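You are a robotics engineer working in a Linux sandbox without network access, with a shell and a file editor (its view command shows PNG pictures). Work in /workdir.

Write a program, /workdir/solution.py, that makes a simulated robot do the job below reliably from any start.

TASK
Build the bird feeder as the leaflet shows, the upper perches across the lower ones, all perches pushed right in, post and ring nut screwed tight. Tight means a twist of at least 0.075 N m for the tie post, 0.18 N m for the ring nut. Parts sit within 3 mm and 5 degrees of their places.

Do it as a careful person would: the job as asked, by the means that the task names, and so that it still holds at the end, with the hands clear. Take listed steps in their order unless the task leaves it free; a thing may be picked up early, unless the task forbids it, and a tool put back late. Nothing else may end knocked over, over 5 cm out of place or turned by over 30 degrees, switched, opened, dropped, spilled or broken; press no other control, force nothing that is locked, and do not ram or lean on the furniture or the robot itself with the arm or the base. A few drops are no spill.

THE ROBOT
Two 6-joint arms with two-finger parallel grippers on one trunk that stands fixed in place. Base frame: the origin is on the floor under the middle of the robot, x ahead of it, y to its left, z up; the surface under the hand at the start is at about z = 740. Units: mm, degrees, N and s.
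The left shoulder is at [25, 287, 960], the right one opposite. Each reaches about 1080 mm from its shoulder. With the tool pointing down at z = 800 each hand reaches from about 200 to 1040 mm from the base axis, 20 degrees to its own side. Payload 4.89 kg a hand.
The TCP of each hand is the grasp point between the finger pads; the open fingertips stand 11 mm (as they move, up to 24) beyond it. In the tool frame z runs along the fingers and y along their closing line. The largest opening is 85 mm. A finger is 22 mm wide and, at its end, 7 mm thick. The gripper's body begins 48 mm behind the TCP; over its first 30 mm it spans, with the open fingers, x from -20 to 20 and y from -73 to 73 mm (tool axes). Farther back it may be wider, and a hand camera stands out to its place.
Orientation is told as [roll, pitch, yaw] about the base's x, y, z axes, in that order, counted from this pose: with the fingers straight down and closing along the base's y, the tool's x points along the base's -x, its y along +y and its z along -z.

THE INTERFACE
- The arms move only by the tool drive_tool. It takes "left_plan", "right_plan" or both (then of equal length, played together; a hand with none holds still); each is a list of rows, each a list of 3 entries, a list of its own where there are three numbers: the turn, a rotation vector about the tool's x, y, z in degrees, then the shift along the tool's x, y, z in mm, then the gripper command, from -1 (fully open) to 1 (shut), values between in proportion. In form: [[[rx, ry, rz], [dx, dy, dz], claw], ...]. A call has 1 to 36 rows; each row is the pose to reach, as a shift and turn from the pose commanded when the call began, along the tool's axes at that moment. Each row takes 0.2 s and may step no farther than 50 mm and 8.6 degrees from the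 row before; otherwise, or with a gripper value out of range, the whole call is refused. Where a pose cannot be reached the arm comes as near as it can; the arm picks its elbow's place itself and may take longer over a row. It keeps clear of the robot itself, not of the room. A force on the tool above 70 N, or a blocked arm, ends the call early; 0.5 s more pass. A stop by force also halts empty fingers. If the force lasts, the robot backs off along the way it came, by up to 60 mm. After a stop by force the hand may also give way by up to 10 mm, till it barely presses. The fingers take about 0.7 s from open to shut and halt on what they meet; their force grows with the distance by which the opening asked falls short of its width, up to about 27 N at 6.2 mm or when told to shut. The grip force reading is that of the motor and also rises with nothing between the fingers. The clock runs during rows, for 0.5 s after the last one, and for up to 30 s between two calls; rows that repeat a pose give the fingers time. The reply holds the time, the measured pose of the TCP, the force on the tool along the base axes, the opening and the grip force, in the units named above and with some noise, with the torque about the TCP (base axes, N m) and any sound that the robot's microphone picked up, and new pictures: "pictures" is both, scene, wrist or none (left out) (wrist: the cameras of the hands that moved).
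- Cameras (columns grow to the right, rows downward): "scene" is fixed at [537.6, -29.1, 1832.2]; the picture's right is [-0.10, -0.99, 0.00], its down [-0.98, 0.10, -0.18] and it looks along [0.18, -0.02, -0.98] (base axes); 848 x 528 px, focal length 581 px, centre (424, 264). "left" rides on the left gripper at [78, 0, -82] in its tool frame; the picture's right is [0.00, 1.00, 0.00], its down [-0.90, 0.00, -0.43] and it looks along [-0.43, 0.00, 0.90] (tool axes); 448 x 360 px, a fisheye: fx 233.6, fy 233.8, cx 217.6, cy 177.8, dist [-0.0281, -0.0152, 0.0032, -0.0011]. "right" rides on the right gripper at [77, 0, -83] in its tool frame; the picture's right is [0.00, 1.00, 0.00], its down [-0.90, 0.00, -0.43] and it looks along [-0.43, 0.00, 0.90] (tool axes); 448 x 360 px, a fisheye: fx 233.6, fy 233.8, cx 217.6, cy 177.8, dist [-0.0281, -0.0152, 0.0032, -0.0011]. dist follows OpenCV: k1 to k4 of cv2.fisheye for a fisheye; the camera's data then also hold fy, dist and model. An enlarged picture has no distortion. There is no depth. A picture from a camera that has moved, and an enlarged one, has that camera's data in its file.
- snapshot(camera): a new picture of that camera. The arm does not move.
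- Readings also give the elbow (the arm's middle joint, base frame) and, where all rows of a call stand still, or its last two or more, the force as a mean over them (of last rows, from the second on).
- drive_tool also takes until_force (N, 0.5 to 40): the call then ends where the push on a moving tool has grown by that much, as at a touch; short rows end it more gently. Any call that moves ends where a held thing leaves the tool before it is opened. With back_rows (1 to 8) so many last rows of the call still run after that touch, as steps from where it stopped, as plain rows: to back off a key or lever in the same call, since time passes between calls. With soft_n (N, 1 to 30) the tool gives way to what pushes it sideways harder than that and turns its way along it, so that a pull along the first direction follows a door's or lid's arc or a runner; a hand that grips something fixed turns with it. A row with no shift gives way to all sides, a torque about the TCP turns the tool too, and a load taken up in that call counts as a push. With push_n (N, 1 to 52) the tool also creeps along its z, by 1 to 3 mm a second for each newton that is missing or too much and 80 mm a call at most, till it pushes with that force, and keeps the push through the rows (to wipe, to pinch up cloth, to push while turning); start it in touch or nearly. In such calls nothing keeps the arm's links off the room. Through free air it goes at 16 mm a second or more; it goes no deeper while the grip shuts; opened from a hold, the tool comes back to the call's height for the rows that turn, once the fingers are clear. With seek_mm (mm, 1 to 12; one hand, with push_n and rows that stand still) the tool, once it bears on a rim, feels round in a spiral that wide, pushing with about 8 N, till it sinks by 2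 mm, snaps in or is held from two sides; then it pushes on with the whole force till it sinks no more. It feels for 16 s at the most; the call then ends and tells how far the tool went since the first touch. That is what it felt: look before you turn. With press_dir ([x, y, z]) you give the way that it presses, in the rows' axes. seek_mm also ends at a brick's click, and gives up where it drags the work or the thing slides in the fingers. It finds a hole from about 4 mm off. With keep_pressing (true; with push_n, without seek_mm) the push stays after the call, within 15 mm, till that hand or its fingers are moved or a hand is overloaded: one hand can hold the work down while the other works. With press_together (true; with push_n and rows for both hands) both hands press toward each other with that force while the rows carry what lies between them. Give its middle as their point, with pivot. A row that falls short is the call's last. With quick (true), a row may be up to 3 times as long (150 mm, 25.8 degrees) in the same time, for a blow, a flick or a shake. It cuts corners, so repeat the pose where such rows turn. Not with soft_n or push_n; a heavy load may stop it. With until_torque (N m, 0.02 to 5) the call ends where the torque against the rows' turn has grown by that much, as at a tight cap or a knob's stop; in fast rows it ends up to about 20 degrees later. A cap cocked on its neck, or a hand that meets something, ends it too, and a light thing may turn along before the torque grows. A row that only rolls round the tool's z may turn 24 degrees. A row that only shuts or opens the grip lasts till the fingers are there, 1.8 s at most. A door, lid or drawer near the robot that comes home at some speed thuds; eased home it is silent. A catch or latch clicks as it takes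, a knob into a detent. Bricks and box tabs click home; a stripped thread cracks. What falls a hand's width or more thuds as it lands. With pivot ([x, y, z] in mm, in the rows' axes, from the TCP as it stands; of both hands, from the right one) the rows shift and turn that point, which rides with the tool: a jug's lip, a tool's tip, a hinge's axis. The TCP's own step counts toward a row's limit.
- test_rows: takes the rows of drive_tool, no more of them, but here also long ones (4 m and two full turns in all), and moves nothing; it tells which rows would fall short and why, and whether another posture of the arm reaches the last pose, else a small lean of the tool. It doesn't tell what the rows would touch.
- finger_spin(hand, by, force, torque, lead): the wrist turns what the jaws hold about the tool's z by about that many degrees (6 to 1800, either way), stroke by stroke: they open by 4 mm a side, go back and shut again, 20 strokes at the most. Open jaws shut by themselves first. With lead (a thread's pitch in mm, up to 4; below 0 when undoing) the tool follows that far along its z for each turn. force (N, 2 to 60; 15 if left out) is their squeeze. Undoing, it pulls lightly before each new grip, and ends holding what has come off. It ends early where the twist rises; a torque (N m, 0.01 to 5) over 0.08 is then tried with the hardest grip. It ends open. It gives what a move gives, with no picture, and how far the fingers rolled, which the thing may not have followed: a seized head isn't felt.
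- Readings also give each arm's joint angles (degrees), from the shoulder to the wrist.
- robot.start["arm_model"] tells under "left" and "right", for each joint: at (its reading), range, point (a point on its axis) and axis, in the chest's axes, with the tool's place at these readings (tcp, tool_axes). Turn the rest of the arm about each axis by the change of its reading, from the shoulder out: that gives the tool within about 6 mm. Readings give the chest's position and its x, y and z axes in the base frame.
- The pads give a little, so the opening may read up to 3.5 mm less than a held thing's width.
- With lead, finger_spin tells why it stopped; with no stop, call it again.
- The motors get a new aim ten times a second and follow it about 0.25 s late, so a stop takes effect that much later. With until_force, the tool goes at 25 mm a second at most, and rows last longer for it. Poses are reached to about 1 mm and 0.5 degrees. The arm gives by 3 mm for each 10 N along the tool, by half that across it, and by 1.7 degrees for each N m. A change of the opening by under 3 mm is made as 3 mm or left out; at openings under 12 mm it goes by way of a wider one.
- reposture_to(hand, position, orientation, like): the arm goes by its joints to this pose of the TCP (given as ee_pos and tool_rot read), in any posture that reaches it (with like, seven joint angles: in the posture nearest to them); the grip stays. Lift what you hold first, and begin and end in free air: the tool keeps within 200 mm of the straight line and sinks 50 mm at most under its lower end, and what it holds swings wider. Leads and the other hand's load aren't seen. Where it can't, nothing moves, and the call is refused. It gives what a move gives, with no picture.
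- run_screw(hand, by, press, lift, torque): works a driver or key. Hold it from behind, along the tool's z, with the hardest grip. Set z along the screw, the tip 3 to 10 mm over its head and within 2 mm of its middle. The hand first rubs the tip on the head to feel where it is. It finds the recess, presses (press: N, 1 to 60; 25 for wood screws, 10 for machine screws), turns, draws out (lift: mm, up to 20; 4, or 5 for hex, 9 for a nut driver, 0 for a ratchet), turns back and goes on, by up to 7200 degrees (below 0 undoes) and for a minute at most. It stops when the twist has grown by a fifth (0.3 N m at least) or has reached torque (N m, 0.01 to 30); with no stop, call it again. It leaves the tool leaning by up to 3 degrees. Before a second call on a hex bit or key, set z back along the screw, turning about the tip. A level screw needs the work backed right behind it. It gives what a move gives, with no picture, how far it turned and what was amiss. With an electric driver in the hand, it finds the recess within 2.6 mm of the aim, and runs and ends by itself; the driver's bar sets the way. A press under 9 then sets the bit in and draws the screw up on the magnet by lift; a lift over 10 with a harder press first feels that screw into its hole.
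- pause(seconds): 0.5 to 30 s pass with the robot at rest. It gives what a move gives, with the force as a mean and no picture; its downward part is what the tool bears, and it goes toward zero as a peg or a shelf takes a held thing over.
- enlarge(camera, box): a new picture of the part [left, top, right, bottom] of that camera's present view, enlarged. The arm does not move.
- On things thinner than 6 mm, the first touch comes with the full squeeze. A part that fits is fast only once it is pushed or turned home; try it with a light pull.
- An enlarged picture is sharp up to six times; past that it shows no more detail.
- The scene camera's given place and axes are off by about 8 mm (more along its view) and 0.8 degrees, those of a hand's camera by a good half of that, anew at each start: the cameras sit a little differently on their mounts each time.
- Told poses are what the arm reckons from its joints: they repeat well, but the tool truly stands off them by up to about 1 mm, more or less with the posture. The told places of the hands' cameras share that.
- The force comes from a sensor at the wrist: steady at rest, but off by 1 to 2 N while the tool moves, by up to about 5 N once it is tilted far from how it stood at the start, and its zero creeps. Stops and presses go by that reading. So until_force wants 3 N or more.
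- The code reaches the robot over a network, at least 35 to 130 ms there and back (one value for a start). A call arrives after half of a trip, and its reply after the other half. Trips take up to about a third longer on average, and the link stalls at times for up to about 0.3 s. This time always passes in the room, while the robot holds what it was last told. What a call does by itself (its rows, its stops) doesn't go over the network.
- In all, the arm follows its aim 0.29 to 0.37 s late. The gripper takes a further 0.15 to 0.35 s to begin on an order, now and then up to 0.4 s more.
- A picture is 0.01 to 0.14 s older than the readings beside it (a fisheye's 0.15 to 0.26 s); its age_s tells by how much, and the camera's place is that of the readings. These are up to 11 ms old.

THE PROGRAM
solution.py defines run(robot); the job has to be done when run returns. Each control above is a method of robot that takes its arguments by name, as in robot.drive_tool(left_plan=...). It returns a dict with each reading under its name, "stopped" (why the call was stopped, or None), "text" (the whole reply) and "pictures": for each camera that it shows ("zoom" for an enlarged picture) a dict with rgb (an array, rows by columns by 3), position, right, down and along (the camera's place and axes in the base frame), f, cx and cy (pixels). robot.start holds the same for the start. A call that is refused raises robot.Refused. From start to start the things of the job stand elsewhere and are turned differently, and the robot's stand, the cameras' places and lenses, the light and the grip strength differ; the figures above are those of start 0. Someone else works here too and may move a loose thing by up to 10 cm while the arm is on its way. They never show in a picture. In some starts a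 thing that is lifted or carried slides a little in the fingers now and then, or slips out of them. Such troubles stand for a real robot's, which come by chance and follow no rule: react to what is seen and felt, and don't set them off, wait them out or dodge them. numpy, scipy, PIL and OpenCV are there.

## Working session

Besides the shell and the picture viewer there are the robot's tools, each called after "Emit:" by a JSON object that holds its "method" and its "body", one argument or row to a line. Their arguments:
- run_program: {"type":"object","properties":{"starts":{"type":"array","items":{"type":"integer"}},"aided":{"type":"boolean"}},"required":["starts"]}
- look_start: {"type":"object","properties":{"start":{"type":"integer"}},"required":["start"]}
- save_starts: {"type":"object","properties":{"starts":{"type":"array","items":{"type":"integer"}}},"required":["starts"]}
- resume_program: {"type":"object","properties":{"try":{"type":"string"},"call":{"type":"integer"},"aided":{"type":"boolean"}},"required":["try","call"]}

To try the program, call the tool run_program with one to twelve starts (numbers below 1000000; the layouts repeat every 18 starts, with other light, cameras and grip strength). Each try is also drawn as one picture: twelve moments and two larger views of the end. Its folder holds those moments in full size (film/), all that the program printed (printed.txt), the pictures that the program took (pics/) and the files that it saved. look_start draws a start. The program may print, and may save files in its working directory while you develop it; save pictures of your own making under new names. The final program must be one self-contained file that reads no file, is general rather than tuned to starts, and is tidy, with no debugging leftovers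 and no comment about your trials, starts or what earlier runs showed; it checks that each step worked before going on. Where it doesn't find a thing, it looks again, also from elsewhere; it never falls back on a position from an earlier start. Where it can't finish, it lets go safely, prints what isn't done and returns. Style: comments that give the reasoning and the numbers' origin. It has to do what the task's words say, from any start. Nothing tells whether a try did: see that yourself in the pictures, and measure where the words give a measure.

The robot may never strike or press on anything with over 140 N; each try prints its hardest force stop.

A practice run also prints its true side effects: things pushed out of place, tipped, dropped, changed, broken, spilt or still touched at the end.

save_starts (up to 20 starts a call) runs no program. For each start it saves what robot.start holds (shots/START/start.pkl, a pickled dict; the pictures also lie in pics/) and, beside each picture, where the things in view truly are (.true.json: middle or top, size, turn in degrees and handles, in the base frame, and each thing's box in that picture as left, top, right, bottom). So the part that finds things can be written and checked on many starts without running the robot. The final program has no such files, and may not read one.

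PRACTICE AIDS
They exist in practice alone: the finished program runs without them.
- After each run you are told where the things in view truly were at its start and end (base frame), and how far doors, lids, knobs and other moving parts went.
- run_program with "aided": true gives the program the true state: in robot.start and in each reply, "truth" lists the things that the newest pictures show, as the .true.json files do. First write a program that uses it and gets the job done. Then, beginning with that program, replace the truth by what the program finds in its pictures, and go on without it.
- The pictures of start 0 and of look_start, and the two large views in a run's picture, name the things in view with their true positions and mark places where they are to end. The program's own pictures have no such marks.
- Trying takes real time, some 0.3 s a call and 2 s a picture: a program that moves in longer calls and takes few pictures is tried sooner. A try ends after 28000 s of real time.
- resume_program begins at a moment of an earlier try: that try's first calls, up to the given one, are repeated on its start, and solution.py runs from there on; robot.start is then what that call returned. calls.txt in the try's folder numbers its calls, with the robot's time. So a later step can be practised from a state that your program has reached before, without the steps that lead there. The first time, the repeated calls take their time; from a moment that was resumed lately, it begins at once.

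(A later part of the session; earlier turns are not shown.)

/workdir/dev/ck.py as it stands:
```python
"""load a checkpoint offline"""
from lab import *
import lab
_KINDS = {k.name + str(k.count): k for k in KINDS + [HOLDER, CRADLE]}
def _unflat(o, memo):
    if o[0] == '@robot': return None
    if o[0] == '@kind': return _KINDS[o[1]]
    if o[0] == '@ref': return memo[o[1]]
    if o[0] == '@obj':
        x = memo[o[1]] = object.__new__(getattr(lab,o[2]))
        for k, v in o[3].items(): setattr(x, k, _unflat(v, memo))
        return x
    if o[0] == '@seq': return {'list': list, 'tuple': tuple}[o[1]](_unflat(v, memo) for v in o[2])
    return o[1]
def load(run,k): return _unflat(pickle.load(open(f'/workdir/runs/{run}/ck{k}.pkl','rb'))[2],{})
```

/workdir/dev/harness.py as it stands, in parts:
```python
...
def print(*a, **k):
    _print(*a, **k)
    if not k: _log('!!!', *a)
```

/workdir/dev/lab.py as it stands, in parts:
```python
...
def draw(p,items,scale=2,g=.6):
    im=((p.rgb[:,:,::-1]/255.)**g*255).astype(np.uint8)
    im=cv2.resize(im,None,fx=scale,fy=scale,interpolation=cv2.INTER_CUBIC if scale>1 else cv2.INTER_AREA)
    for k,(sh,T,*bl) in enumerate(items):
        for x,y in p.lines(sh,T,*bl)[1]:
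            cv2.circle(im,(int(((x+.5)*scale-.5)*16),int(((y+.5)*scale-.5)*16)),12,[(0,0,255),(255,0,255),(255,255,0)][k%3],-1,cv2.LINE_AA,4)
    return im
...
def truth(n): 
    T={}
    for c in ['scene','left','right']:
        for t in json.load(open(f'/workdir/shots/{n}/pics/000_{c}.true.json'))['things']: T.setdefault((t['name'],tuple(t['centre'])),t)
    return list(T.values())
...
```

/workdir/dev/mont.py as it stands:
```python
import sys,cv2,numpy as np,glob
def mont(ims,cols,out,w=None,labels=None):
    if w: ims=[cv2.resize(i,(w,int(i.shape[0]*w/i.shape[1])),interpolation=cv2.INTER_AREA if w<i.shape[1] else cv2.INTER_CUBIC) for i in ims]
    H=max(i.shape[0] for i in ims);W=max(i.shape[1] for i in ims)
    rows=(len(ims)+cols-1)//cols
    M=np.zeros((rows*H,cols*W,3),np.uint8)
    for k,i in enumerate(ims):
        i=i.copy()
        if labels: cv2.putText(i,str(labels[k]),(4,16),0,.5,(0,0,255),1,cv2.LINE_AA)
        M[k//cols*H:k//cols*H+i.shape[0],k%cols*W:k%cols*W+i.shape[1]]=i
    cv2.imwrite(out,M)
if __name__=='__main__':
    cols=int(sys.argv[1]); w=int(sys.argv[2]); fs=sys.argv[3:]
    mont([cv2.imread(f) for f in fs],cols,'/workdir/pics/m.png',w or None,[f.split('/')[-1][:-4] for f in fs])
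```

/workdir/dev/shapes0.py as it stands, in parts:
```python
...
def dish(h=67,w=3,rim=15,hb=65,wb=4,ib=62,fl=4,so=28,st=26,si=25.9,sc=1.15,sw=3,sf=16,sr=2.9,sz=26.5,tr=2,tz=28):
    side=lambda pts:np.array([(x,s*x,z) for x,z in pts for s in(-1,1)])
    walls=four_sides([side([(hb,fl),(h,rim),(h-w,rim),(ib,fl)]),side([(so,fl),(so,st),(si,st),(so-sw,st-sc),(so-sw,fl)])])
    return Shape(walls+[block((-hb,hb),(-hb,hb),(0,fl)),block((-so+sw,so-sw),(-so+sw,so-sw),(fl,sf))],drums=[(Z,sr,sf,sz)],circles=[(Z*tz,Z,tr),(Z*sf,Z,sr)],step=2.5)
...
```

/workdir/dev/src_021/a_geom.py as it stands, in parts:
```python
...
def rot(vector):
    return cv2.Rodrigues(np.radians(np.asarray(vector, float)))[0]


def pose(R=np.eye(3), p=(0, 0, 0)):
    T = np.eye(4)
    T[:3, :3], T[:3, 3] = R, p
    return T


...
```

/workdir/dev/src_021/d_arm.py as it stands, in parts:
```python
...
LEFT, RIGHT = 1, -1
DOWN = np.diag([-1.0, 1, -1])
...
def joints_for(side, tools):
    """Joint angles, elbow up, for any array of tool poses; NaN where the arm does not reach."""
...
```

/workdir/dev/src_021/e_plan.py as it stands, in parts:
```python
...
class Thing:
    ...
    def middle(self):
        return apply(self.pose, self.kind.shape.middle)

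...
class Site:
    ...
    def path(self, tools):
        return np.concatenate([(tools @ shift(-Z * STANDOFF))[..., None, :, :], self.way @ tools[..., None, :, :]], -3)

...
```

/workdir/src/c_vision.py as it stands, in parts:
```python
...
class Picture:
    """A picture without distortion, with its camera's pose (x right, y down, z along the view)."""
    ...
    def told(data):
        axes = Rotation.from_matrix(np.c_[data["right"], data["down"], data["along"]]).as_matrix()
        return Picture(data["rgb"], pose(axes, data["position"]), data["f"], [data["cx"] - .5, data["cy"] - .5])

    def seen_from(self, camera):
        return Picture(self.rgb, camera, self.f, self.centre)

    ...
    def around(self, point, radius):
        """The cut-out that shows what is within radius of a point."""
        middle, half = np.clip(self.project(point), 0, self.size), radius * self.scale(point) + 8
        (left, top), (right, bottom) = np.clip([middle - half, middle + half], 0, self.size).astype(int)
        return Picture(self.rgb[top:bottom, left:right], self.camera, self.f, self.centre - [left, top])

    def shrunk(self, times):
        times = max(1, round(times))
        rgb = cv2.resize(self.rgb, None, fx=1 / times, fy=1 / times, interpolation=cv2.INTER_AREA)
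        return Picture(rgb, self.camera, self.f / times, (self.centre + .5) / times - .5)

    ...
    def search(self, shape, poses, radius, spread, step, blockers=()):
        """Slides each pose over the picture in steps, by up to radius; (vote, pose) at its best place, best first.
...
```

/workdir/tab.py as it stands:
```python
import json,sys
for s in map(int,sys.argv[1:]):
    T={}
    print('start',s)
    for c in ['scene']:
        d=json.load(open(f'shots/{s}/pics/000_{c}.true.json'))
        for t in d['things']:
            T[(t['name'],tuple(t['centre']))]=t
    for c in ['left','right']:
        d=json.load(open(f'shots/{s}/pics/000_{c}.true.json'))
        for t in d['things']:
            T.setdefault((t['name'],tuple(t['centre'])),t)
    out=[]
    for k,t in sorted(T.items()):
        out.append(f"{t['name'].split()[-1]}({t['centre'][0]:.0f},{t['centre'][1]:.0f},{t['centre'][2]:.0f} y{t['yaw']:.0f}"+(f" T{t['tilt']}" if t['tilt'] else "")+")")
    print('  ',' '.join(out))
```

```bash
cd /workdir; W=200 ./lg 021_start70 11 11 | sed -n '8,48p'; echo; W=200 ./lg 021_start63 17 | sed -n '25,62p'
```

```text
 #325 818s l 15 {'until_force': 5} p[700.5 15.7 945.9] r[-0. -0. 15.] F[0.2 0.5 0.5] g24.0
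 #326 819s l 1 p[701.5 16.1 945.7] r[0. -0. 15.] F[0.5 1.6 0.9] g12.8
 #327 826s l 30 p[700.7 15.7 952.6] r[-0. -0. -153.] F[0. 0.6 -6.1] g12.8
 #328 827s l 3 p[701.7 16.8 952.6] r[-0. -0. -165.] F[0.7 0.8 -6.3] g12.8
 #329 829s l 6 {'until_force': 4} p[701.5 16.8 946. ] r[-0. -0. -165.] F[-0.8 0.8 -3.2] g12.8
 #330 830s l 1 p[701.3 16.6 944.9] r[-0. -0. -165.] F[-0.1 0.4 0.6] g23.6
 #331 833s l 9 p[701.1 16.5 1010.1] r[-0. -0. -165.] F[0.2 0.5 -0.6] g23.6
 #332 fit dish 0.46 n488 at [703.6 16.2 752.9] moved [2.6 -1.2 -1.1 0. 0. -0.6] vs truth [1.6 -0.8 -1.1]
 plan L None
 plan L 40.4 z[-0.5 0.5 -0.7] x[-0.8 0.1 0.6] z[0.4 -0.6 -0.7] x[-0.4 0.6 -0.7]
 plan R None
 plan L 40.4 z[-0.5 0.5 -0.7] x[-0.8 0.1 0.6] z[0.4 -0.6 -0.7] x[-0.4 0.6 -0.7]
 #333 846s l 36 p[743. 150.4 832.3] r[23. 37. -8.] F[-1.1 1.4 -0.3] g23.6
 #334 846s l 1 p[743.3 150. 831.9] r[22. 38. -8.] F[-1.3 0.6 -0.8] g23.6
 #335 848s l 1 p[743.6 150.2 831.7] r[22. 38. -8.] F[-1.4 0.7 -0.5] g34.4
 #336 fit port 0.40 n277 at [700.3 188.2 768.7] moved [0.5 -2.7 3.9 5.5 3.3 1.9] vs truth [4.3 0.2 5.7]
 recognised port 0.65 at [698.1 186. 764.4] up [-0. 0. 1.]
 #336 fit port 0.65 n593 at [698.1 186. 764.4] moved [0. -0. 0. -0. -0. -0.] vs truth [2.1 -2. 1.4]
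 #336 fit port 0.59 n593 at [698. 186.4 763.2] moved [0.1 -0.2 0.4 -0.2 -0. 0.1] vs truth [2. -1.6 0.2]
 #337 fit tube 0.39 n668 at [692.1 244.8 770.7] moved [1.2 -2.3 0.1 -0.3 0.8 1.1] vs truth [2.1 -3.2 1.7]
 plan L 9.4 z[0. -0. -1.] x[-0.4 -0.9 0. ] z[-0. 0. -1.] x[-1. 0. 0.]
 #338 855s l 19 p[692.3 174.5 842.1] r[-0. 0. 68.] F[0.4 0.5 0.9] g34.4
 #339 856s l 1 p[692.2 174.5 842.2] r[-0. 0. 68.] F[0.5 0.3 0.9] g37.6
 #340 fit port 0.66 n520 at [696.8 186.3 764.4] moved [-1.2 -0.1 1.3 0.4 -0.2 -0.3] vs truth [0.8 -1.7 1.4]
 recognised port 0.66 at [696.8 186.3 764.4] up [-0. 0. 1.]
 #340 fit port 0.57 n521 at [697. 186.8 763.2] moved [-0.1 -0.3 0.5 -0.2 0. 0. ] vs truth [1. -1.2 0.2]
 #341 fit tube 0.32 n396 at [690.3 245.6 770.7] moved [-1.8 0.8 -0. 0.4 -1. -0.9] vs truth [0.3 -2.4 1.7]
 plan L 7.5 z[0. 0. -1.] x[-0.4 -0.9 -0. ] z[-0. 0. -1.] x[-1. 0. 0.]
 #342 860s l 2 p[692.4 174.7 842.2] r[-0. -0. 68.] F[0.1 1. 0.7] g37.6
 #343 864s l 15 {'until_force': 5} p[691.6 175. 777.8] r[-0. -0. 68.] F[0.6 0.4 1.4] g37.6
 #344 865s l 1 p[691.7 175. 777.9] r[0. -0. 68.] F[0.6 0.4 1.2] g26.0
 #345 868s l 9 p[691.9 175.4 822.7] r[0. -0. 68.] F[0.1 1. 0. ] g26.0
 plan L 4.0 z[0. 0. -1.] x[0. 1. 0.]
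 #346 874s l 28 p[703.4 61.1 942.4] r[0. 0. -91.] F[0.1 0.3 1.1] g26.0
 #347 fit port 0.33 n407 at [704.8 47.1 929.1] moved [-1.8 1.8 -0.2 0.1 -0.3 -0.5] vs truth [1.8 0.1 2.1]
 #347 fit port 0.43 n403 at [704.9 46.1 928.2] moved [-2.7 1.8 0.7 -0.5 -0.4 -1.1] vs truth [1.9 -0.9 1.2]
 #348 fit dish 0.47 n630 at [703. 15.6 753.5] moved [-0.6 -0.6 0.6 -0. -0. -0. ] vs truth [1. -1.4 -0.5]
 #349 fit collar 0.41 n226 at [703.9 15.8 878.1] moved [0.9 0.1 0.6 -0. -0.2 -0.7] vs truth [0.9 -1.2 0.1]
 #350 876s l 2 p[703.6 64.4 934.1] r[0. 0. -93.] F[0.2 0.5 0.9] g26.0
 #351 882s l 27 {'until_force': 8} p[704.5 63.5 906.3] r[-0. 0. -93.] F[-0.2 0.6 2.7] g26.0 STOP: the force on the tool changed by as much as was asked
 left 4.3 8

 #614 1545s r 9 p[776.6 -354.6 822.4] r[5. 33. -53.] F[2.5 1. 0.4] g23.1
 plan R 6.1 z[0.9 0.2 -0.3] x[-0.2 -0.1 -1. ]
 #615 1552s r 30 p[773.1 -5.9 1013. ] r[1. -75. 14.] F[-1.3 3.2 -0.7] g23.1
 #616 fit ring nut 0.50 n219 at [788.9 -2.9 1026. ] moved [1.8 1.1 0.1 -0.1 0.4 -4.9]
 #616 fit ring nut 0.39 n220 at [789.8 -2.6 1026.5] moved [-0.3 -0.5 -1.1 -0. -0.6 0. ]
 #616 fit ring nut 0.50 n219 at [788.9 -2.9 1026. ] moved [1.8 1.1 0.1 -0.1 0.4 -4.9]
 #616 fit ring nut 0.50 n219 at [788.8 -2.9 1025.9] moved [0.5 -0.5 -2. 0.2 -0.4 0.1]
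 #617 fit dish 0.00 n0 at [788.2 -0.5 753.7] moved [-0. -0. 0. 0. 0. 0.] vs truth [0.2 -1.5 -0.3]
 #618 fit washer 0.51 n76 at [787.5 -1. 975.7] moved [-1.4 -0.3 0.5 -0.1 -0. 0. ] vs truth [-1.5 -1. 0.7]
 #619 1554s r 2 p[771.3 -4.1 999.6] r[-0. -75. 16.] F[-1.4 3.1 -1.3] g23.1
 #620 1556s r 12 {'until_force': 8} p[772.2 -4.8 996. ] r[0. -75. 15.] F[-1.3 4. 0.8] g23.1 STOP: the force on the tool changed by as much as was asked
 left 5.0 8
 #621 1558s r 2 {'until_force': 10} p[771.8 -3.4 1001.2] r[-1. -74. 16.] F[-1.2 1.9 -1.2] g23.1
 #622 fit ring nut 0.53 n215 at [787.6 -0.2 1014.1] moved [-0.1 0.1 0.1 0. 0.1 -4.9]
 #622 fit ring nut 0.53 n215 at [787.6 -0.2 1014.1] moved [-0. -0.1 0. 0. -0. -0. ]
 #622 fit ring nut 0.53 n215 at [787.6 -0.2 1014.1] moved [-0.1 0.1 0.1 0. 0.1 -4.9]
 #622 fit ring nut 0.53 n215 at [787.6 -0.2 1014.1] moved [-0.1 -0.1 0.1 0. -0.1 -0. ]
 #623 fit washer 0.70 n51 at [787.8 -0.8 975.5] moved [0.3 0.2 -0.2 -0. 0. -0. ] vs truth [-1.2 -1.8 0.5]
 #624 1559s r 2 p[771.8 -3.8 1000. ] r[-1. -74. 16.] F[-1.9 3. -0.8] g23.1
 #625 1562s r 12 {'until_force': 8} p[772.1 -4.1 992.5] r[-0. -75. 16.] F[-0.3 3. 0.9] g23.1 STOP: the force on the tool changed by as much as was asked
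 left 1.6 8
 #626 1564s r 1 p[772.1 -4.1 992.5] r[-0. -75. 16.] F[-0.8 2.7 0.3] g34.1
 #627 1566s r 9 p[711.4 -19.8 1009.9] r[-0. -75. 16.] F[-1.4 3. -1.5] g34.1
 #628 fit dish 0.00 n0 at [787.1 -1. 754. ] moved [-0. -0. 0. 0. 0. 0.] vs truth [-0.9 -1. -0. ]
 #629 fit ring nut 0.53 n219 at [787.9 -0.7 1005.4] moved [-0.2 -0.2 1.5 -0.1 0.6 -4. ]
 #629 fit ring nut 0.52 n221 at [787.6 -0.7 1005.4] moved [0.2 -0.1 1.5 -0.1 0.4 -0. ]
 #629 fit ring nut 0.53 n219 at [787.9 -0.7 1005.4] moved [-0.2 -0.2 1.5 -0.1 0.6 -4. ]
 #629 fit ring nut 0.52 n220 at [787.8 -0.7 1005.4] moved [0.1 -0.1 1.5 -0.1 0.5 0. ]
 #629 fit ring nut 0.53 n219 at [787.9 -0.7 1005.4] moved [-0.2 -0.2 1.5 -0.1 0.6 -4. ]
 #629 fit ring nut 0.53 n219 at [788.1 -0.6 1005.5] moved [-0.2 -0.2 1.6 -0. 0.6 -0.3]
 check ring nut [(0.52, array([0.2, -0.1, 1.5, -0.1, 0.4, -0. ])), (0.52, array([0.1, -0.1, 1.5, -0.1, 0.5, 0. ])), (0.53, array([-0.2, -0.2, 1.6, -0. , 0.6, -0.3]))]
 plan R None
!!! ring nut: there is no safe way to take hold of the ring nut
 #630 1568s r pause {'seconds': 0.5} p[711.4 -19.8 1009.8] r[-0. -75. 16.] F[-1.1 3.1 -1.4] g34.1
 #631 1569s r pause {'seconds': 0.5} p[711.4 -19.8 1009.8] r[-0. -75. 16.] F[-1.3 3.2 -1.6] g34.1
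 #632 1570s l 1 p[788.6 25.8 883.7] r[0. -60. -90.] F[0.5 -1.3 2. ] g67.1
 #633 1573s l 9 p[788.5 82.1 916.1] r[0. -60. -90.] F[0.4 -1.2 1.4] g67.1
 #634 1578s r 20 p[349.7 -400.4 980.2] r[0. 0. 0.] F[0.6 -0.6 0.6] g34.1
```

```bash
cd /workdir/dev; cat mock.py | head -90; python3 - <<'E'
from lab import *
for z in (946,1011,1040,1055,1076,1090):
    d=np.arange(600,1000,2.)
    T=np.array([pose(rot(Z*30)@DOWN,[60+x*np.cos(.5),-420+x*np.sin(.5),z]) for x in d]); q=joints_for(RIGHT,T); ok=~np.isnan(q[:,0]); print(z,d[ok].max(),q[ok][-1])
for n in range(18):
    t=truth(n); 
E
cd ..; for n in $(seq 0 17); do python3 tab.py $n | tr ' ' '\n' | grep -A1 dish | tr '\n' ' '; done
```

```text
"""planning only: a kinematic robot and perfect looks"""
from lab import *
import traceback, lab
lab._log=lambda *a:None
K={k.name:k for k in KINDS}; K['holder']=POST
class Rob:
    class Refused(Exception): pass
    def __init__(s,n):
        s.start=pickle.load(open(f'../shots/{n}/start.pkl','rb')); s.rep={k:v for k,v in s.start.items() if k!='pictures'}; s.rows=0; s.calls=0
    def drive_tool(s,**kw):
        nm='left' if 'left_plan' in kw else 'right'; sd=1 if nm=='left' else -1; s.calls+=1
        T0=pose(Rotation.from_euler('xyz',s.rep[nm+'_tool_rot'],degrees=True).as_matrix()@DOWN,s.rep[nm+'_ee_pos']); P=T0
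        for r,d,c in kw[nm+'_plan']:
            T=T0@pose(rot(r),d); D=six(inv(P)@T); s.rows+=1
            assert norm(D[:3])<=50 and norm(D[3:])<=8.6,D
            P=T
            if np.isnan(joints_for(sd,T)[0]): s.out=getattr(s,'out',0)+1
        if kw.get('until_force') and s.job:
            a=s.job.left if sd==1 else s.job.right
            if a.load and a.load.home is None:
                low=apply(T@a.hold,a.load.kind.shape.corners)[:,2].min()
                if low<746: T=shift(Z*(746-low))@T
        g=(1-c)*42.5
        s.rep.update({nm+'_ee_pos':T[:3,3],nm+'_tool_rot':Rotation.from_matrix(T[:3,:3]@DOWN).as_euler('xyz',degrees=True),nm+'_finger_gap':g if g>0 else s.w[nm],'stopped':None})
        return dict(s.rep)
    def finger_spin(s,**k): return {**s.rep,"stopped":"torque asked for","text":""}
class M(Job):
    def first_look(s):
        for arm in s.arms: arm.move(parking(arm),40)
        F=pickle.load(open(f'../data/found{s.n}.pkl','rb')); s.things=[Thing(K[nm],T) for nm,T in F]
        s.things+=[Thing(HOLDER,T) for nm,T in F if nm=='holder']
        s.dish=s.things[0]; s.dish.pose=level(s.dish.pose); s.dish.pose[2,3]=740; s.dish.home=np.eye(4)
        s.table=Table(scene(s.n).seen_from(pickle.load(open('../data/poses.pkl','rb'))[s.n][0]),s.dish.middle)
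        s.calibrated=True
    def amiss(s,*a): return None
    def scout(s,kind): raise Trouble('missing')
    def look_at_part(s,*a): pass
    def look_at_feeder(s,*a): return True
    def look_at_load(s,*a): pass
    def close_on(s,arm,tool,width): s.robot.w[arm.name]=width; Job.close_on(s,arm,tool,width)
_choose=choose; last=[None]
def choose(side,grasps,sites,limit=np.inf):
    p=_choose(side,grasps,sites,limit)
    if p: costs.append(('LR'[side<0],p[0],len(sites),[round(angle(T[:3,2],-Z)) for T in p[2]]))
    return p
import lab; lab.choose=choose
import builtins
for n in map(int,sys.argv[1:]):
    r=Rob(n); r.w={}; j=M(r); j.n=n; r.job=j; line=[]; t00=time.time()
    for _ in range(30):
        if not j.steps_left(): break
        name,step=j.steps_left()[0]
        costs=[]; t0=time.time(); pr=builtins.print; builtins.print=lambda *a,**k:None
        try: step()
        except Trouble as e: line.append(f'{name}: {e}'); break
        finally: builtins.print=pr
        c=[x for x in costs if x[2]==2][-1:] or costs[-1:]
        w=max([x[1] for x in costs if x[2]==1],default=0)
        if c: line.append(f"{name[:3]}{c[0][0]}{c[0][1]:.0f}/{w:.0f}@{'>'.join(map(str,c[0][3]))}"+(f'({time.time()-t0:.0f}s)' if time.time()-t0>12 else ''))
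    print(n,j.dish.pose[:2,3].round(),*line,f'calls {r.calls} rows {r.rows} out {getattr(r,"out",0)} {time.time()-t00:.0f}s',flush=True)
946 888.0 [ 19.97  66.75  14.41  81.16  90.   -10.03]
1011 866.0 [ 19.75  61.8   14.6   76.4   90.   -10.25]
1040 854.0 [ 19.62  59.46  14.85  74.31  90.   -10.38]
1055 848.0 [ 19.56  58.61  14.24  72.85  90.   -10.44]
1076 838.0 [ 19.45  56.88  14.41  71.29  90.   -10.55]
1090 830.0 [ 19.36  55.25  15.41  70.67  90.   -10.64]
dish(792,3,754 y-99) dish(840,73,754 y-106) dish(777,-8,754 y-57) dish(805,1,754 y-91) dish(791,7,754 y-73) dish(795,-15,754 y-114) dish(874,-126,754 y-97) dish(841,-91,754 y-119) dish(763,-71,754 y-89) dish(854,10,754 y-118) dish(818,-130,754 y-53) dish(870,24,754 y-112) dish(762,73,754 y-84) dish(819,5,754 y-86) dish(903,119,754 y-104) dish(782,47,754 y-98) dish(821,45,754 y-115) dish(814,-134,754 y-71) 
```

```bash
cd /workdir; W=200 ./lg 021_start63 1 1; W=200 ./lg 021_start70 11 11 | sed -n '49,66p'; d=runs/021_start70/fits; python3 dev/mont.py 4 400 $d/0347_port.jpg $d/0349_collar.jpg $(ls $d/03[5-6]*port.jpg | head -2)
```

```text
=== 1 dish call 41 sim 58s real
 plan L 1.7 z[0. -0. -1.] x[-0.9 0.5 -0. ]
 #42 77s r 25 p[350.8 -401.1 980.4] r[-0. 0. 0.] F[-0.7 -0.3 1.1] g85.1
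 #43 84s l 26 p[854.1 11.7 833.5] r[0. 0. -27.] F[-0.2 -0.2 0.7] g85.1
 #44 85s l 1 p[854.1 11.7 833.6] r[-0. 0. -27.] F[0. 0. 0.8] g67.1
 #45 fit dish 0.52 n938 at [854. 11.6 754. ] moved [-0.1 0.8 0. 0.1 -0.2 0.1] vs truth [-0. 1.6 0. ]
 plan L 1.8 z[0. 0. -1.] x[-0.9 0.5 -0. ]
 #46 86s l 2 p[854.3 11.7 835.6] r[0. -0. -27.] F[-0.4 0. 0.1] g67.1
 #47 90s l 15 {'until_force': 5} p[853.6 11.7 771.1] r[0. -0. -28.] F[-0.2 -0.6 0.4] g67.1
 #48 92s l 1 p[853.6 11.5 771.1] r[0. -0. -28.] F[0.5 -0.4 0.7] g56.1
 #49 99s l 36 p[802.6 -23.6 790. ] r[-0. -0. -7.] F[-1.1 2.3 8.4] g28.4 STOP: the held thing left the tool
 #50 101s l 10 {'until_force': 4} p[803.7 -22.1 788.3] r[-0. -0. -6.] F[0.9 0.7 1.6] g5.5 STOP: the force on the tool changed by as much as was asked
 #51 102s l 1 p[803.4 -22.3 788. ] r[-0. -0. -6.] F[0.5 -0.1 0.4] g67.1
 #52 105s l 9 p[803.7 -22.5 853. ] r[-0. -0. -6.] F[0.1 0. 0.3] g67.1
!!! dish: the left arm was stopped on its way (STOP: the held thing left the tool)
 #53 106s r pause {'seconds': 0.5} p[350.9 -401. 980.5] r[-0. 0. 0.] F[-0.3 0. 1.1] g85.1
 #54 107s r pause {'seconds': 0.5} p[351. -401. 980.5] r[-0. 0. 0.] F[-0.5 -0.1 1.3] g85.1
 #55 113s l 26 p[350.2 399.9 982.1] r[0. -0. 0.] F[0.3 -0.3 0.1] g67.1
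 #71 fit feeder 0.61 n340 at [809.2 -22.7 754.1] moved [5.1 -0.8 0.1 -0. 0. -2. ] vs truth [0.2 0.3 0.1]
 #71 fit leaflet 0.88 n152 at [1182.9 -68. 877. ] moved [-4.3 -0.6 4.9 0.3 -0.9 0.1]
 #71 fit roof 0.59 n618 at [1007. -329.4 767.9] moved [-0.8 0.8 2.1 0.1 0.2 -0. ] vs truth [1. 0.6 0.9]
 #71 fit collar 0.57 n834 at [1010.6 143.3 775. ] moved [0.4 0.1 -1.2 -0. -0. -0. ] vs truth [-0.4 1.3 -1. ]
 #71 fit collar 0.55 n929 at [960.6 359.8 780.5] moved [0. 0. -0. -0. 0. -0.] vs truth [-1.4 1.8 -0.5]
 #71 fit port 0.72 n469 at [916.1 274.1 770.4] moved [-0.3 -0.2 1.2 -0. -0. -0. ] vs truth [-2.9 0.1 7.4]
 #71 fit port 0.68 n266 at [757.3 194.2 764.2] moved [-0.1 -0.1 0.6 0. -0. -0. ] vs truth [-1.7 0.2 1.2]
 #71 fit port 0.63 n483 at [755.5 395.3 763.7] moved [-0. -0.1 0.3 0. -0. 0. ] vs truth [-1.5 0.3 0.7]
 #71 fit port 0.65 n407 at [796.5 110.8 761.9] moved [0. 0. -0.2 0. 0. 0. ] vs truth [-1.5 0.8 6.9]
 #71 fit ring nut 0.59 n249 at [778.8 -358.9 756.9] moved [-0. 0. 0. 0. -0. 0.2]
 #71 fit ring nut 0.59 n245 at [778.8 -358.8 757. ] moved [0. 0. -0. -0. 0. 0.]
 #71 fit perch 0.62 n169 at [779.4 -212.3 761.8] moved [-0. 0.1 0.4 0.1 -0. 0. ] vs truth [0.4 -0.3 -0.2]
 #71 fit perch 0.62 n169 at [905.7 -215.5 761.2] moved [-0.1 0.1 0.5 0. -0. 0. ] vs truth [0.7 0.5 -0.8]
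 #71 fit perch 0.58 n170 at [863.5 -214.3 761.9] moved [-0.1 0.1 0.4 0.1 0. 0. ] vs truth [0.5 0.7 -0.1]
 #71 fit perch 0.57 n170 at [821.6 -213.6 760.8] moved [-0.1 0.1 0.4 0. 0. 0. ] vs truth [0.6 0.4 -1.2]
 #71 fit feeder 0.57 n276 at [875.6 -374.1 789.6] moved [-0.1 0.2 0.4 -0. 0. -0. ]
 #71 fit washer 0.62 n157 at [765.6 -297.2 752.1] moved [-0. 0.1 0.3 0. -0. -0. ] vs truth [0.6 -1.2 -0.9]
 #71 fit tube 0.72 n668 at [864.4 348.8 770.2] moved [-0. -0. 0. 0. -0. -0.] vs truth [-1.6 0.8 1.2]
 #71 fit tube 0.58 n614 at [743.7 318.1 770.2] moved [0. 0. -0. 0. -0. -0.] vs truth [-1.3 0.1 1.2]
 plan R 1.6 z[0. -0. -1.] x[-1. 0.1 -0. ]
 #72 122s r 25 p[809.2 -22.9 835.7] r[-0. 0. -8.] F[-0.2 -0.5 0.7] g85.1
 #73 123s r 1 p[809.3 -23.1 835.7] r[-0. 0. -8.] F[-0.3 -0.5 0.6] g67.1
 #74 fit dish 0.58 n943 at [808.8 -24.3 754. ] moved [-0.4 -1.5 -0. 0.1 -0.1 -0.1] vs truth [-0.2 -1.3 -0. ]
 plan R 1.7 z[0. 0. -1.] x[-1. 0.1 -0. ]
 #75 125s r 2 p[808.9 -23.9 835.5] r[0. -0. -8.] F[-0.1 0.1 0.6] g67.1
 #76 129s r 15 {'until_force': 5} p[809.3 -24.5 770.6] r[0. 0. -8.] F[-0.3 -0.5 1.6] g67.1
 #77 131s r 1 p[808.9 -24.9 770.7] r[0. 0. -8.] F[-0.3 -0.2 0.7] g56.1
 #78 139s r 36 p[787.9 -32.4 784.4] r[0. 0. 0.] F[-0.2 0.3 -3.1] g56.1
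 #79 140s r 1 p[788. -32.5 784.3] r[0. 0. 0.] F[-0.2 0.3 -3.2] g56.1
 #80 142s r 8 {'until_force': 4} p[788.1 -32.5 770.7] r[0. 0. 0.] F[-0.6 0. -0.8] g56.1
 #81 143s r 1 p[788.3 -32.3 770.2] r[0. 0. 0.] F[-0.8 0.1 1. ] g67.5
 #82 146s r 9 p[788.4 -33.4 835. ] r[0. 0. 0.] F[-0.5 0.5 0.7] g67.5
 #83 fit dish 0.57 n943 at [787.6 -33. 753.8] moved [-0.3 -1.1 -0.2 0.1 -0.1 0.1] vs truth [-0.4 -1. -0.2]
 #352 884s l 12 {'until_force': 20} p[704.8 63. 906. ] r[0. 0. -92.] F[0. 0.7 2.7] g26.0 STOP: the force on the tool changed by as much as was asked
 left 4.1 20
 #353 888s l 16 {'until_force': 35} p[705.5 62.7 905. ] r[1. -1. -92.] F[-0.1 1.5 3.4] g26.0 STOP: the force on the tool changed by as much as was asked
 left 3.4 35
 #354 892s l 13 {'until_force': 10} p[703.5 63.7 934.7] r[0. 1. -93.] F[0.1 1. 0.2] g26.0
 #355 fit port 0.43 n406 at [704.2 48.5 920.3] moved [-0.2 -0.2 0.2 0.1 -0.4 0. ] vs truth [1.2 -0.5 1.3]
 #355 fit port 0.43 n407 at [704.2 48.5 920.3] moved [-0.3 -0.2 0.3 0.1 -0.5 0.1] vs truth [1.2 -0.5 1.3]
 #356 fit collar 0.42 n199 at [703.9 14.7 877.9] moved [0. -1.1 -0.2 -0. 0. 0.1] vs truth [0.9 -1.3 -0.1]
 #357 893s l 2 p[704. 62.4 932.6] r[0. 1. -93.] F[0.2 1.3 0.3] g26.0
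 #358 899s l 26 {'until_force': 8} p[704.4 62.9 906.3] r[0. 0. -93.] F[-1.3 1.1 1.4] g26.0 STOP: the force on the tool changed by as much as was asked
 left 4.4 8
 #359 901s l 12 {'until_force': 20} p[704.2 62.7 906.1] r[0. 0. -93.] F[0.2 0.3 3.5] g26.0 STOP: the force on the tool changed by as much as was asked
 left 4.2 20
 #360 905s l 16 {'until_force': 35} p[705.8 62.2 905.5] r[0. -1. -92.] F[-0.5 1.1 4.4] g26.0 STOP: the force on the tool changed by as much as was asked
 left 3.9 35
 #361 908s l 12 {'until_force': 10} p[703.8 62.2 934.6] r[-0. 1. -92.] F[-0.5 0.7 0.3] g26.0
 #362 fit port 0.44 n407 at [704.5 47.3 920.2] moved [-0. -0.2 0.2 -0. -0.3 0.1] vs truth [1.5 -0.7 1.2]
 #362 fit port 0.44 n407 at [704.4 47.3 920.2] moved [0.1 -0. -0. -0.1 -0.1 0.1] vs truth [1.4 -0.7 1.2]
```

View /workdir/pics/m.png

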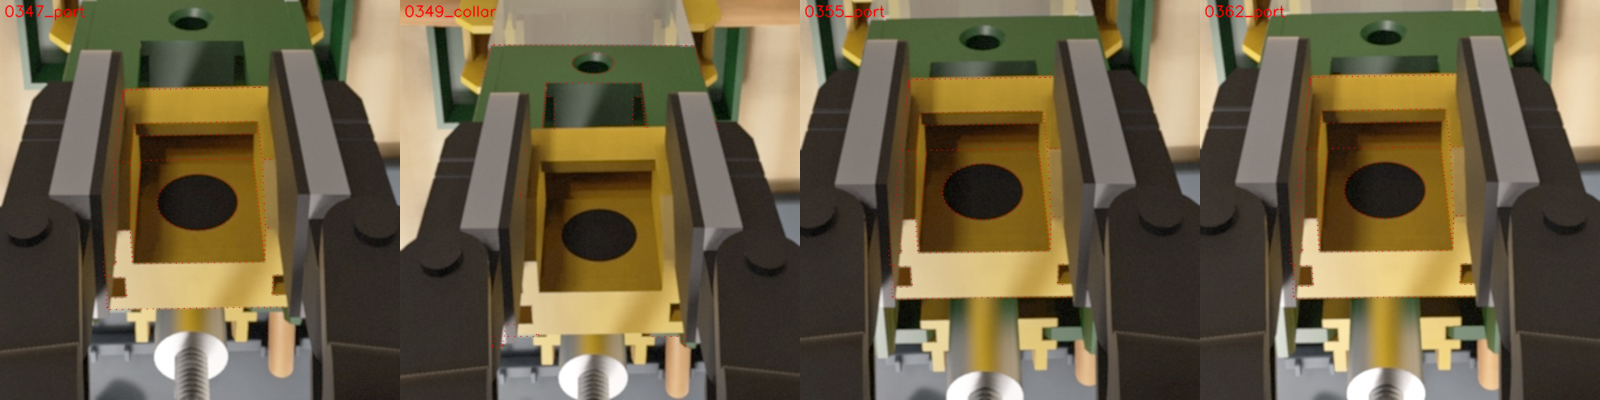

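```bash
cd /workdir; python3 - <<'E'
import re,glob,numpy as np
for f in sorted(glob.glob('runs/021*/log.txt')+glob.glob('runs/018*/log.txt')):
    step=0; dish=None; prev=None
    for l in open(f):
        if l.startswith('==='): step=int(l.split()[1])
        m=re.search(r'fit collar .* at \[(.*?)\]',l)
        if m: dish=np.array(m[1].split(),float)
        if l.strip().startswith('left') and step in(10,11):
            p=np.array(re.search(r' p\[(.*?)\]',prev)[1].split(),float); r=re.search(r' r\[(.*?)\]',prev)[1]
            print(f[5:16],step,(p-dish*[1,1,0]).round(1),r,l.strip())
        prev=l
E
python3 - <<'E'
import pickle
s=pickle.load(open('/workdir/shots/0/start.pkl','rb')); print(s.keys())
E
```

```text
018_start37 10 [9.000e-01 4.880e+01 9.035e+02]   0. -15. -90. left -0.1 8
018_start37 11 [6.000e-01 5.510e+01 9.041e+02]  -0. -27. -89. left -0.2 8
021_start56 10 [ -1.5  50.8 929.2]  -0. -15. -90. left 25.6 8
021_start56 10 [-8.000e-01  5.060e+01  9.042e+02]  -1. -15. -90. left 0.8 8
021_start56 11 [ -1.   46.  908.3]  -0.   0. -91. left 0.5 8
021_start57 10 [-4.000e-01  5.200e+01  9.011e+02]  -0. -16. -91. left 0.1 8
021_start57 11 [ -1.1  52.8 900.7]   0. -17. -90. left 0.0 8
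021_start63 10 [  1.1  50.2 900.9]   0. -15. -90. left 0.2 8
021_start63 11 [  1.   50.3 903.7]   0. -16. -90. left 0.4 8
021_start64 10 [9.000e-01 5.220e+01 9.019e+02]  1. 30. 90. left 1.0 8
021_start70 10 [8.000e-01 5.310e+01 9.027e+02]  -1. -16. -93. left 0.8 8
021_start70 11 [6.000e-01 4.770e+01 9.063e+02]  -0.   0. -93. left 4.3 8
021_start70 11 [9.00e-01 4.72e+01 9.06e+02]   0.   0. -92. left 4.1 20
021_start70 11 [  1.6  46.9 905. ]   1.  -1. -92. left 3.4 35
021_start70 11 [5.000e-01 4.820e+01 9.063e+02]   0.   0. -93. left 4.4 8
021_start70 11 [3.000e-01 4.800e+01 9.061e+02]   0.   0. -93. left 4.2 20
021_start70 11 [  1.9  47.5 905.5]   0.  -1. -92. left 3.9 35
021_start70 11 [5.000e-01 4.720e+01 9.063e+02]   1.   0. -92. left 4.4 8
021_start70 11 [8.000e-01 4.710e+01 9.062e+02]   0.   0. -92. left 4.3 20
021_start70 11 [  1.9  47.  905.7]   0.  -0. -92. left 4.0 35
021_start70 11 [  3.2  45.5 904.9]   0.  -1. -94. left 3.7 8
021_start70 11 [  2.1  45.9 905.2]   0.  -1. -92. left 4.0 20
021_start70 11 [  3.4  46.2 904.7]   1.  -2. -92. left 3.6 35
021_start70 11 [  1.1  53.  901.7]  -0. -16. -92. left 0.8 8
dict_keys(['stopped', 'text', 'time_s', 'left_ee_pos', 'left_tool_rot', 'left_contact_force', 'left_wrist_torque', 'left_finger_gap', 'left_gripper_force', 'left_joint angles', 'left_elbow', 'right_ee_pos', 'right_tool_rot', 'right_contact_force', 'right_wrist_torque', 'right_finger_gap', 'right_gripper_force', 'right_joint angles', 'right_elbow', 'chest position', 'chest axes', 'pictures', 'arm_model'])
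```

```bash
cd /workdir/dev; ls ../runs/021_start70/film | head -20; python3 - <<'E'
from lab import *
from PIL import Image
# hands in the scene picture at the start, with the model boxes
ims=[]
for n in (0,3,5):
    s=pickle.load(open(f'../shots/{n}/start.pkl','rb'))
    for c in ('left','right'):
        ims.append(cv2.resize(s['pictures'][c]['rgb'][:,:,::-1],None,fx=1,fy=1))
cv2.imwrite('/workdir/pics/m2.png',np.hstack(ims[:2]))
E
python3 mont.py 2 800 ../runs/021_start70/film/*_0[47]* 2>&1 | tail -1
```

```text
00_0s.png
01_43s.png
02_97s.png
03_142s.png
04_238s.png
05_376s.png
06_471s.png
07_655s.png
08_812s.png
09_1124s.png
10_1316s.png
11_1523s.png
AttributeError: 'NoneType' object has no attribute 'shape'
```

```bash
cd /workdir; python3 dev/mont.py 3 600 runs/021_start70/film/0[4-9]*.png; python3 -c "
import cv2;print(cv2.imread('runs/021_start70/film/08_812s.png').shape)"
```

```text
(400, 640, 3)
```

View /workdir/pics/m.png

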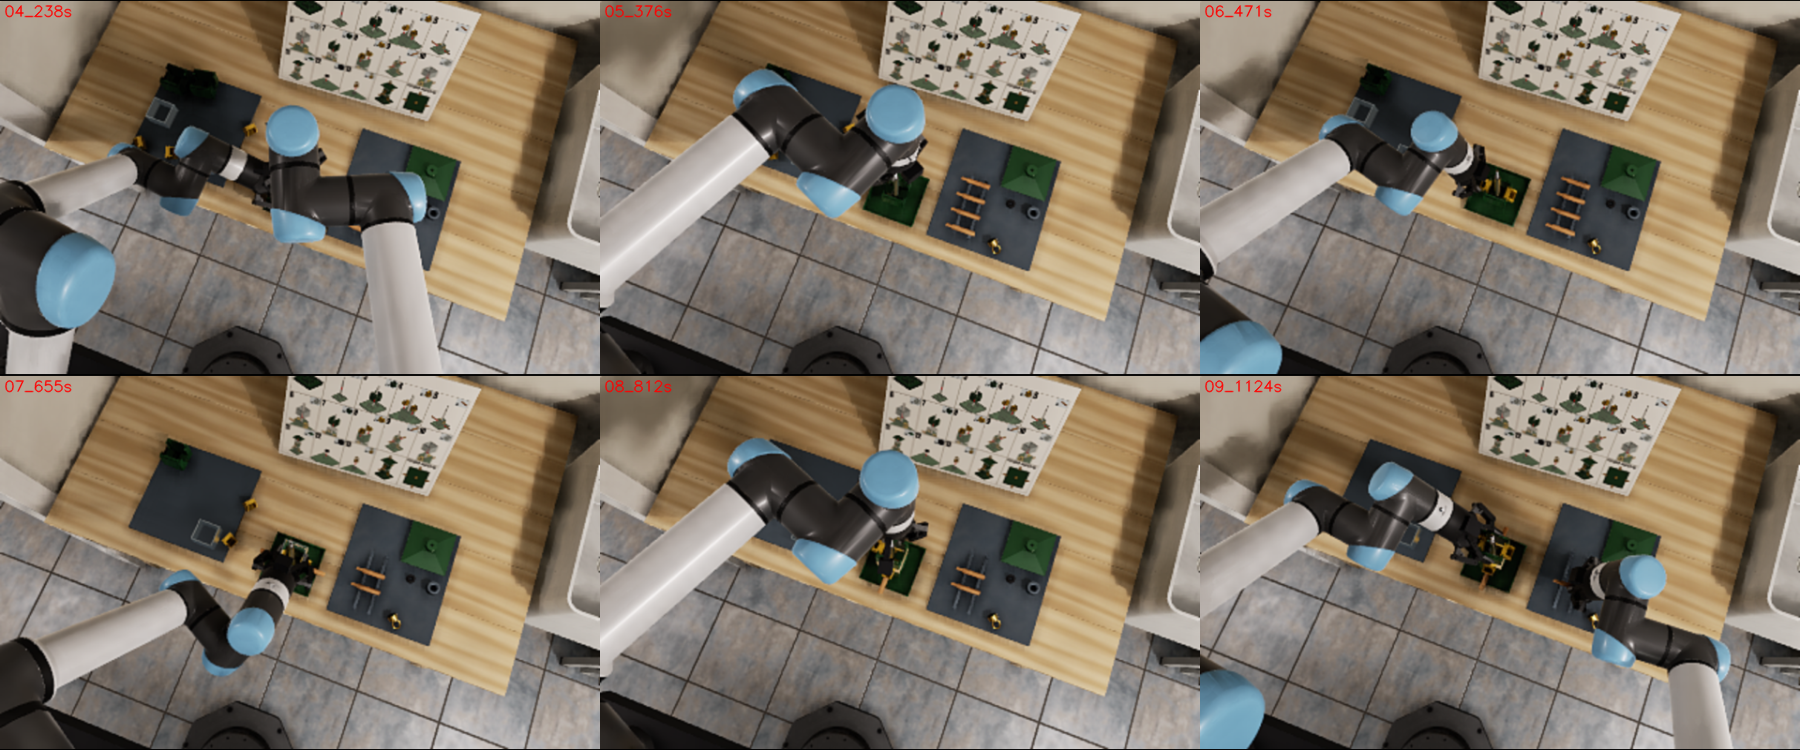

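```bash
cd /workdir; W=170 ./lg 021_start57 4 4 | sed -n '1,22p' | grep -v "^ plan"; echo ...; W=170 ./lg 021_start57 7 7 | grep "plan R\|!!!\|fit perch\|recog" | head -60
```

```text
=== 4 port 1 call 113 sim 360s real
 #114 366s l 23 p[348.6 398.4 981.2] r[0. 0. 0.] F[0.6 -0.5 0.1] g67.3
 #115 372s r 23 p[639. -13.6 1011.8] r[0. -0. 30.] F[0.1 0. 0.2] g23.6
 #116 fit dish 0.49 n735 at [637.2 -13.4 754. ] moved [-2.2 0.3 -0.1 0. 0. -0.1] vs truth [-0.8 -0.4 0. ]
 #117 373s r 2 p[637.6 -13.4 1010.9] r[0. -0. 30.] F[-0.1 0.4 0.1] g23.6
 #118 377s r 15 {'until_force': 5} p[637.2 -14.3 946. ] r[-0. 0. 29.] F[0.3 0.3 0.7] g23.6
 #119 378s r 1 p[637.2 -14.2 946.1] r[-0. 0. 29.] F[0. 0.8 0.6] g12.7
 #120 385s r 33 p[638.6 -13.8 953. ] r[-0. 0. -60.] F[0.3 0.3 -4.5] g12.7
 #121 387s r 6 {'until_force': 4} p[639.1 -13.5 945.8] r[-0. 0. -60.] F[-0.5 0.1 -2.5] g12.7
 #122 388s r 1 p[639.1 -13.6 945. ] r[-0. 0. -60.] F[0.2 0.3 0.5] g23.6
 #123 391s r 9 p[638.7 -13.4 1009.8] r[-0. 0. -60.] F[0.5 0.2 -0.1] g23.6
 #124 fit dish 0.47 n709 at [638.5 -13.8 754.4] moved [-1.3 0.2 0.4 -0.1 0. -0.3] vs truth [-1.5 0.2 0.4]
 #125 399s r 22 p[350.2 -399.9 978.1] r[0. -0. -0.] F[0.3 0.5 0.3] g23.6
 #126 403s l 18 p[650. 327. 843.3] r[0. -15. -99.] F[0.6 0.7 -0.1] g67.3
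 #127 405s l 1 p[650. 327. 843.3] r[0. -15. -99.] F[0.5 0.5 -0.3] g37.2
...
 plan R 0.1 z[-0. 0. -1.] x[-0.5 -0.9 0. ]
 plan R 0.1 z[-0. -0. -1.] x[-0.5 -0.9 0. ]
 plan R None
 plan R None
 plan R None
 plan R None
!!! perch 2: no perch can be taken
 recognised leaflet 0.31 at [317.9 227.1 876.9] up [-0. 0. 1.]
 recognised leaflet 0.30 at [983.7 199.2 877.2] up [-0. -0. 1.]
 recognised leaflet 0.31 at [998.7 207.7 875.3] up [0. -0. 1.]
 recognised perch 0.30 at [740.4 -199.3 759. ] up [-0. 0. 1.]
 recognised perch 0.31 at [719.6 -208.1 757.2] up [0.4 -0. 0.9]
 recognised perch 0.33 at [553.8 761.8 761.7] up [0.1 0. 1. ]
 plan R 4.2 z[0.1 0.1 -1. ] x[-0.7 -0.7 -0.1] z[0. 0.5 -0.9] x[-0. -0.9 -0.5]
 plan R None
 plan R 4.2 z[0.1 0.1 -1. ] x[-0.7 -0.7 -0.1] z[0. 0.5 -0.9] x[-0. -0.9 -0.5]
 #278 fit perch 0.08 n114 at [726.7 -204.6 762.2] moved [7.1 3.5 5. -1.8 2.6 1.6]
!!! perch 2: a perch is not where it was
 #301 fit perch 0.30 n174 at [739.8 -199.2 759.1] moved [-0.6 0.1 0.1 0.2 0.1 -0.1]
 recognised leaflet 0.32 at [365. 302.6 878.5] up [0. 0. 1.]
 recognised leaflet 0.37 at [377.5 331.7 874.7] up [0. -0. 1.]
 recognised leaflet 0.30 at [984. 199. 878.2] up [-0. -0. 1.]
 recognised perch 0.30 at [740.5 -198.8 758.7] up [0. -0. 1.]
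 recognised perch 0.30 at [556.5 576.2 761.3] up [0.1 0.3 1. ]
 recognised perch 0.32 at [719.4 -210.7 757.5] up [0.4 0. 0.9]
 recognised perch 0.33 at [716.8 -215.7 759.4] up [-0.4 -0. 0.9]
 recognised perch 0.30 at [739.3 -199.4 759.4] up [0. -0. 1.]
 plan R None
 plan R None
 plan R None
 plan R None
 plan R None
 plan R None
!!! perch 2: no perch can be taken
 recognised leaflet 0.32 at [365. 302.6 878.5] up [0. 0. 1.]
 recognised leaflet 0.32 at [351.3 277.8 874. ] up [-0. 0. 1.]
 recognised leaflet 0.30 at [984. 199. 878.2] up [-0. -0. 1.]
 recognised leaflet 0.30 at [358.3 294.7 876.7] up [-0. -0. 1.]
 recognised perch 0.30 at [560.6 586.9 758.2] up [0.1 0.3 1. ]
 recognised perch 0.40 at [553.8 537.9 763.3] up [0. -0. 1.]
 recognised perch 0.39 at [553.9 623.4 763.7] up [0. 0. 1.]
 recognised perch 0.42 at [549.9 546.3 769.8] up [-0. -0. 1.]
 recognised perch 0.43 at [553.6 484.2 763.6] up [-0.1 0. 1. ]
 recognised perch 0.38 at [549.6 620.6 770.6] up [-0. 0. 1.]
 recognised perch 0.42 at [553.8 554.5 763.4] up [0. -0. 1.]
 recognised perch 0.48 at [554. 477.3 762.9] up [0. -0. 1.]
 recognised perch 0.42 at [554.9 621.1 762.1] up [0.1 0.2 1. ]
 recognised perch 0.40 at [552.7 585.8 765.4] up [0. 0. 1.]
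 recognised perch 0.34 at [622.5 673.2 757.9] up [-0. -0. 1.]
 recognised perch 0.40 at [553.9 556.4 763.2] up [0. -0. 1.]
 recognised perch 0.42 at [555. 621.4 761.9] up [0.2 -0. 1. ]
 recognised perch 0.31 at [615.8 672.3 760.2] up [-0. -0. 1.]
 plan R None
 plan R None
 plan R None
 plan R None
 plan R None
 plan R None
 #347 fit perch 0.25 n169 at [548.4 546.7 771.6] moved [-1.4 0.3 1.8 -0.6 -0. -0.4]
!!! perch 2: a perch is not where it was
```

```bash
cd /workdir/dev; W=170 ../lg 021_start57 0 0 | grep "recog\|!!!" | tail -42 | cut -c1-90 | awk '{printf "%s;", $0} END{print ""}' | sed 's/ recognised//g; s/ up \[[^]]*\]//g'; cat > show.py <<'E'
"""show.py RUN CK FIRSTZOOMINDEX : the mosaic with the known things"""
from ck import *
from PIL import Image
def mosaics(run):
    fs=sorted(glob.glob(f'/workdir/runs/{run}/pics/*_zoom.json'),key=lambda f:int(os.path.basename(f).split('_')[0])); sc=[f for f in fs if json.load(open(f))['position'][2]>1500]
    return [sc[i:i+16] for i in range(0,len(sc),16)]
def mosaic(fs,fix=np.eye(4)):
    t=[np.array(Image.open(f[:-4]+'png').convert('RGB')) for f in fs]; j=json.load(open(fs[0]))
    j['rgb']=np.vstack([np.hstack(t[4*r:4*r+4]) for r in range(4)]); p=Picture.told(j); return p.seen_from(fix@p.camera)
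if __name__=='__main__':
    job=load(sys.argv[1],int(sys.argv[2])); p=mosaic(mosaics(sys.argv[1])[int(sys.argv[3])],job.scene_fix)
    print(job.table.front,job.table.wall,job.table.end); print([(t.kind.name,t.middle.round().tolist()) for t in job.things])
    q=p.around(np.r_[job.table.front+250,job.dish.middle[1],740],650).shrunk(2)
    cv2.imwrite('/workdir/pics/m.png',draw(q,[(t.kind.shape,t.pose) for t in job.things],1,.8))
E
python3 show.py 021_start57 1 0
```

```text
 dish 0.30 at [796.2 6.2 759.9]; dish 0.31 at [795.5 5.6 760.3]; dish 0.31 at [795.8 5.8 760.1]; dish 0.37 at [796.7 6.4 759.9]; dish 0.31 at [794.1 4.5 761. ]; dish 0.31 at [795.9 5.9 760.1]; leaflet 0.30 at [302.9 215.1 878.3]; holder 0.53 at [777.3 -338.2 789. ]; leaflet 0.37 at [375.2 331.2 875.6]; roof 0.32 at [1049.3 -30.3 765. ]; roof 0.31 at [927.3 181.5 768.5]; collar 0.54 at [932.4 209.8 777.1]; collar 0.58 at [921.9 389.7 778.2]; port 0.44 at [675.2 417.4 760.5]; port 0.58 at [761. 213.1 760.4]; port 0.59 at [687.6 372.2 762.2]; port 0.45 at [644.2 293.8 761.6]; port 0.52 at [494. -267.5 761.6]; port 0.43 at [645.4 289.2 759.9]; port 0.44 at [674.7 416.7 760.8]; port 0.50 at [499.4 706.1 761.1]; port 0.39 at [447. 554.9 762. ]; port 0.46 at [643.8 293.2 761.8]; port 0.39 at [473. 556.7 758.3]; ring nut 0.36 at [685.3 410.5 757. ]; ring nut 0.50 at [495.8 719.8 763.4]; ring nut 0.63 at [662.7 -278.8 759.9]; perch 0.53 at [711.9 -188.6 760.2]; perch 0.55 at [753.8 -184.4 760.3]; perch 0.54 at [798.5 -178.7 759. ]; perch 0.57 at [670.3 -192.6 759.9]; holder 0.53 at [783.6 -343.4 789. ]; washer 0.75 at [718.8 -332.5 752.4]; tube 0.61 at [743.6 305.6 769.6]; tube 0.53 at [659.2 124.5 761.9];Traceback (most recent call last):
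  File "/workdir/dev/show.py", line 11, in <module>
    job=load(sys.argv[1],int(sys.argv[2])); p=mosaic(mosaics(sys.argv[1])[int(sys.argv[3])],job.scene_fix)
                                                     ~~~~~~~~~~~~~~~~~~~~^^^^^^^^^^^^^^^^^^
IndexError: list index out of range
```

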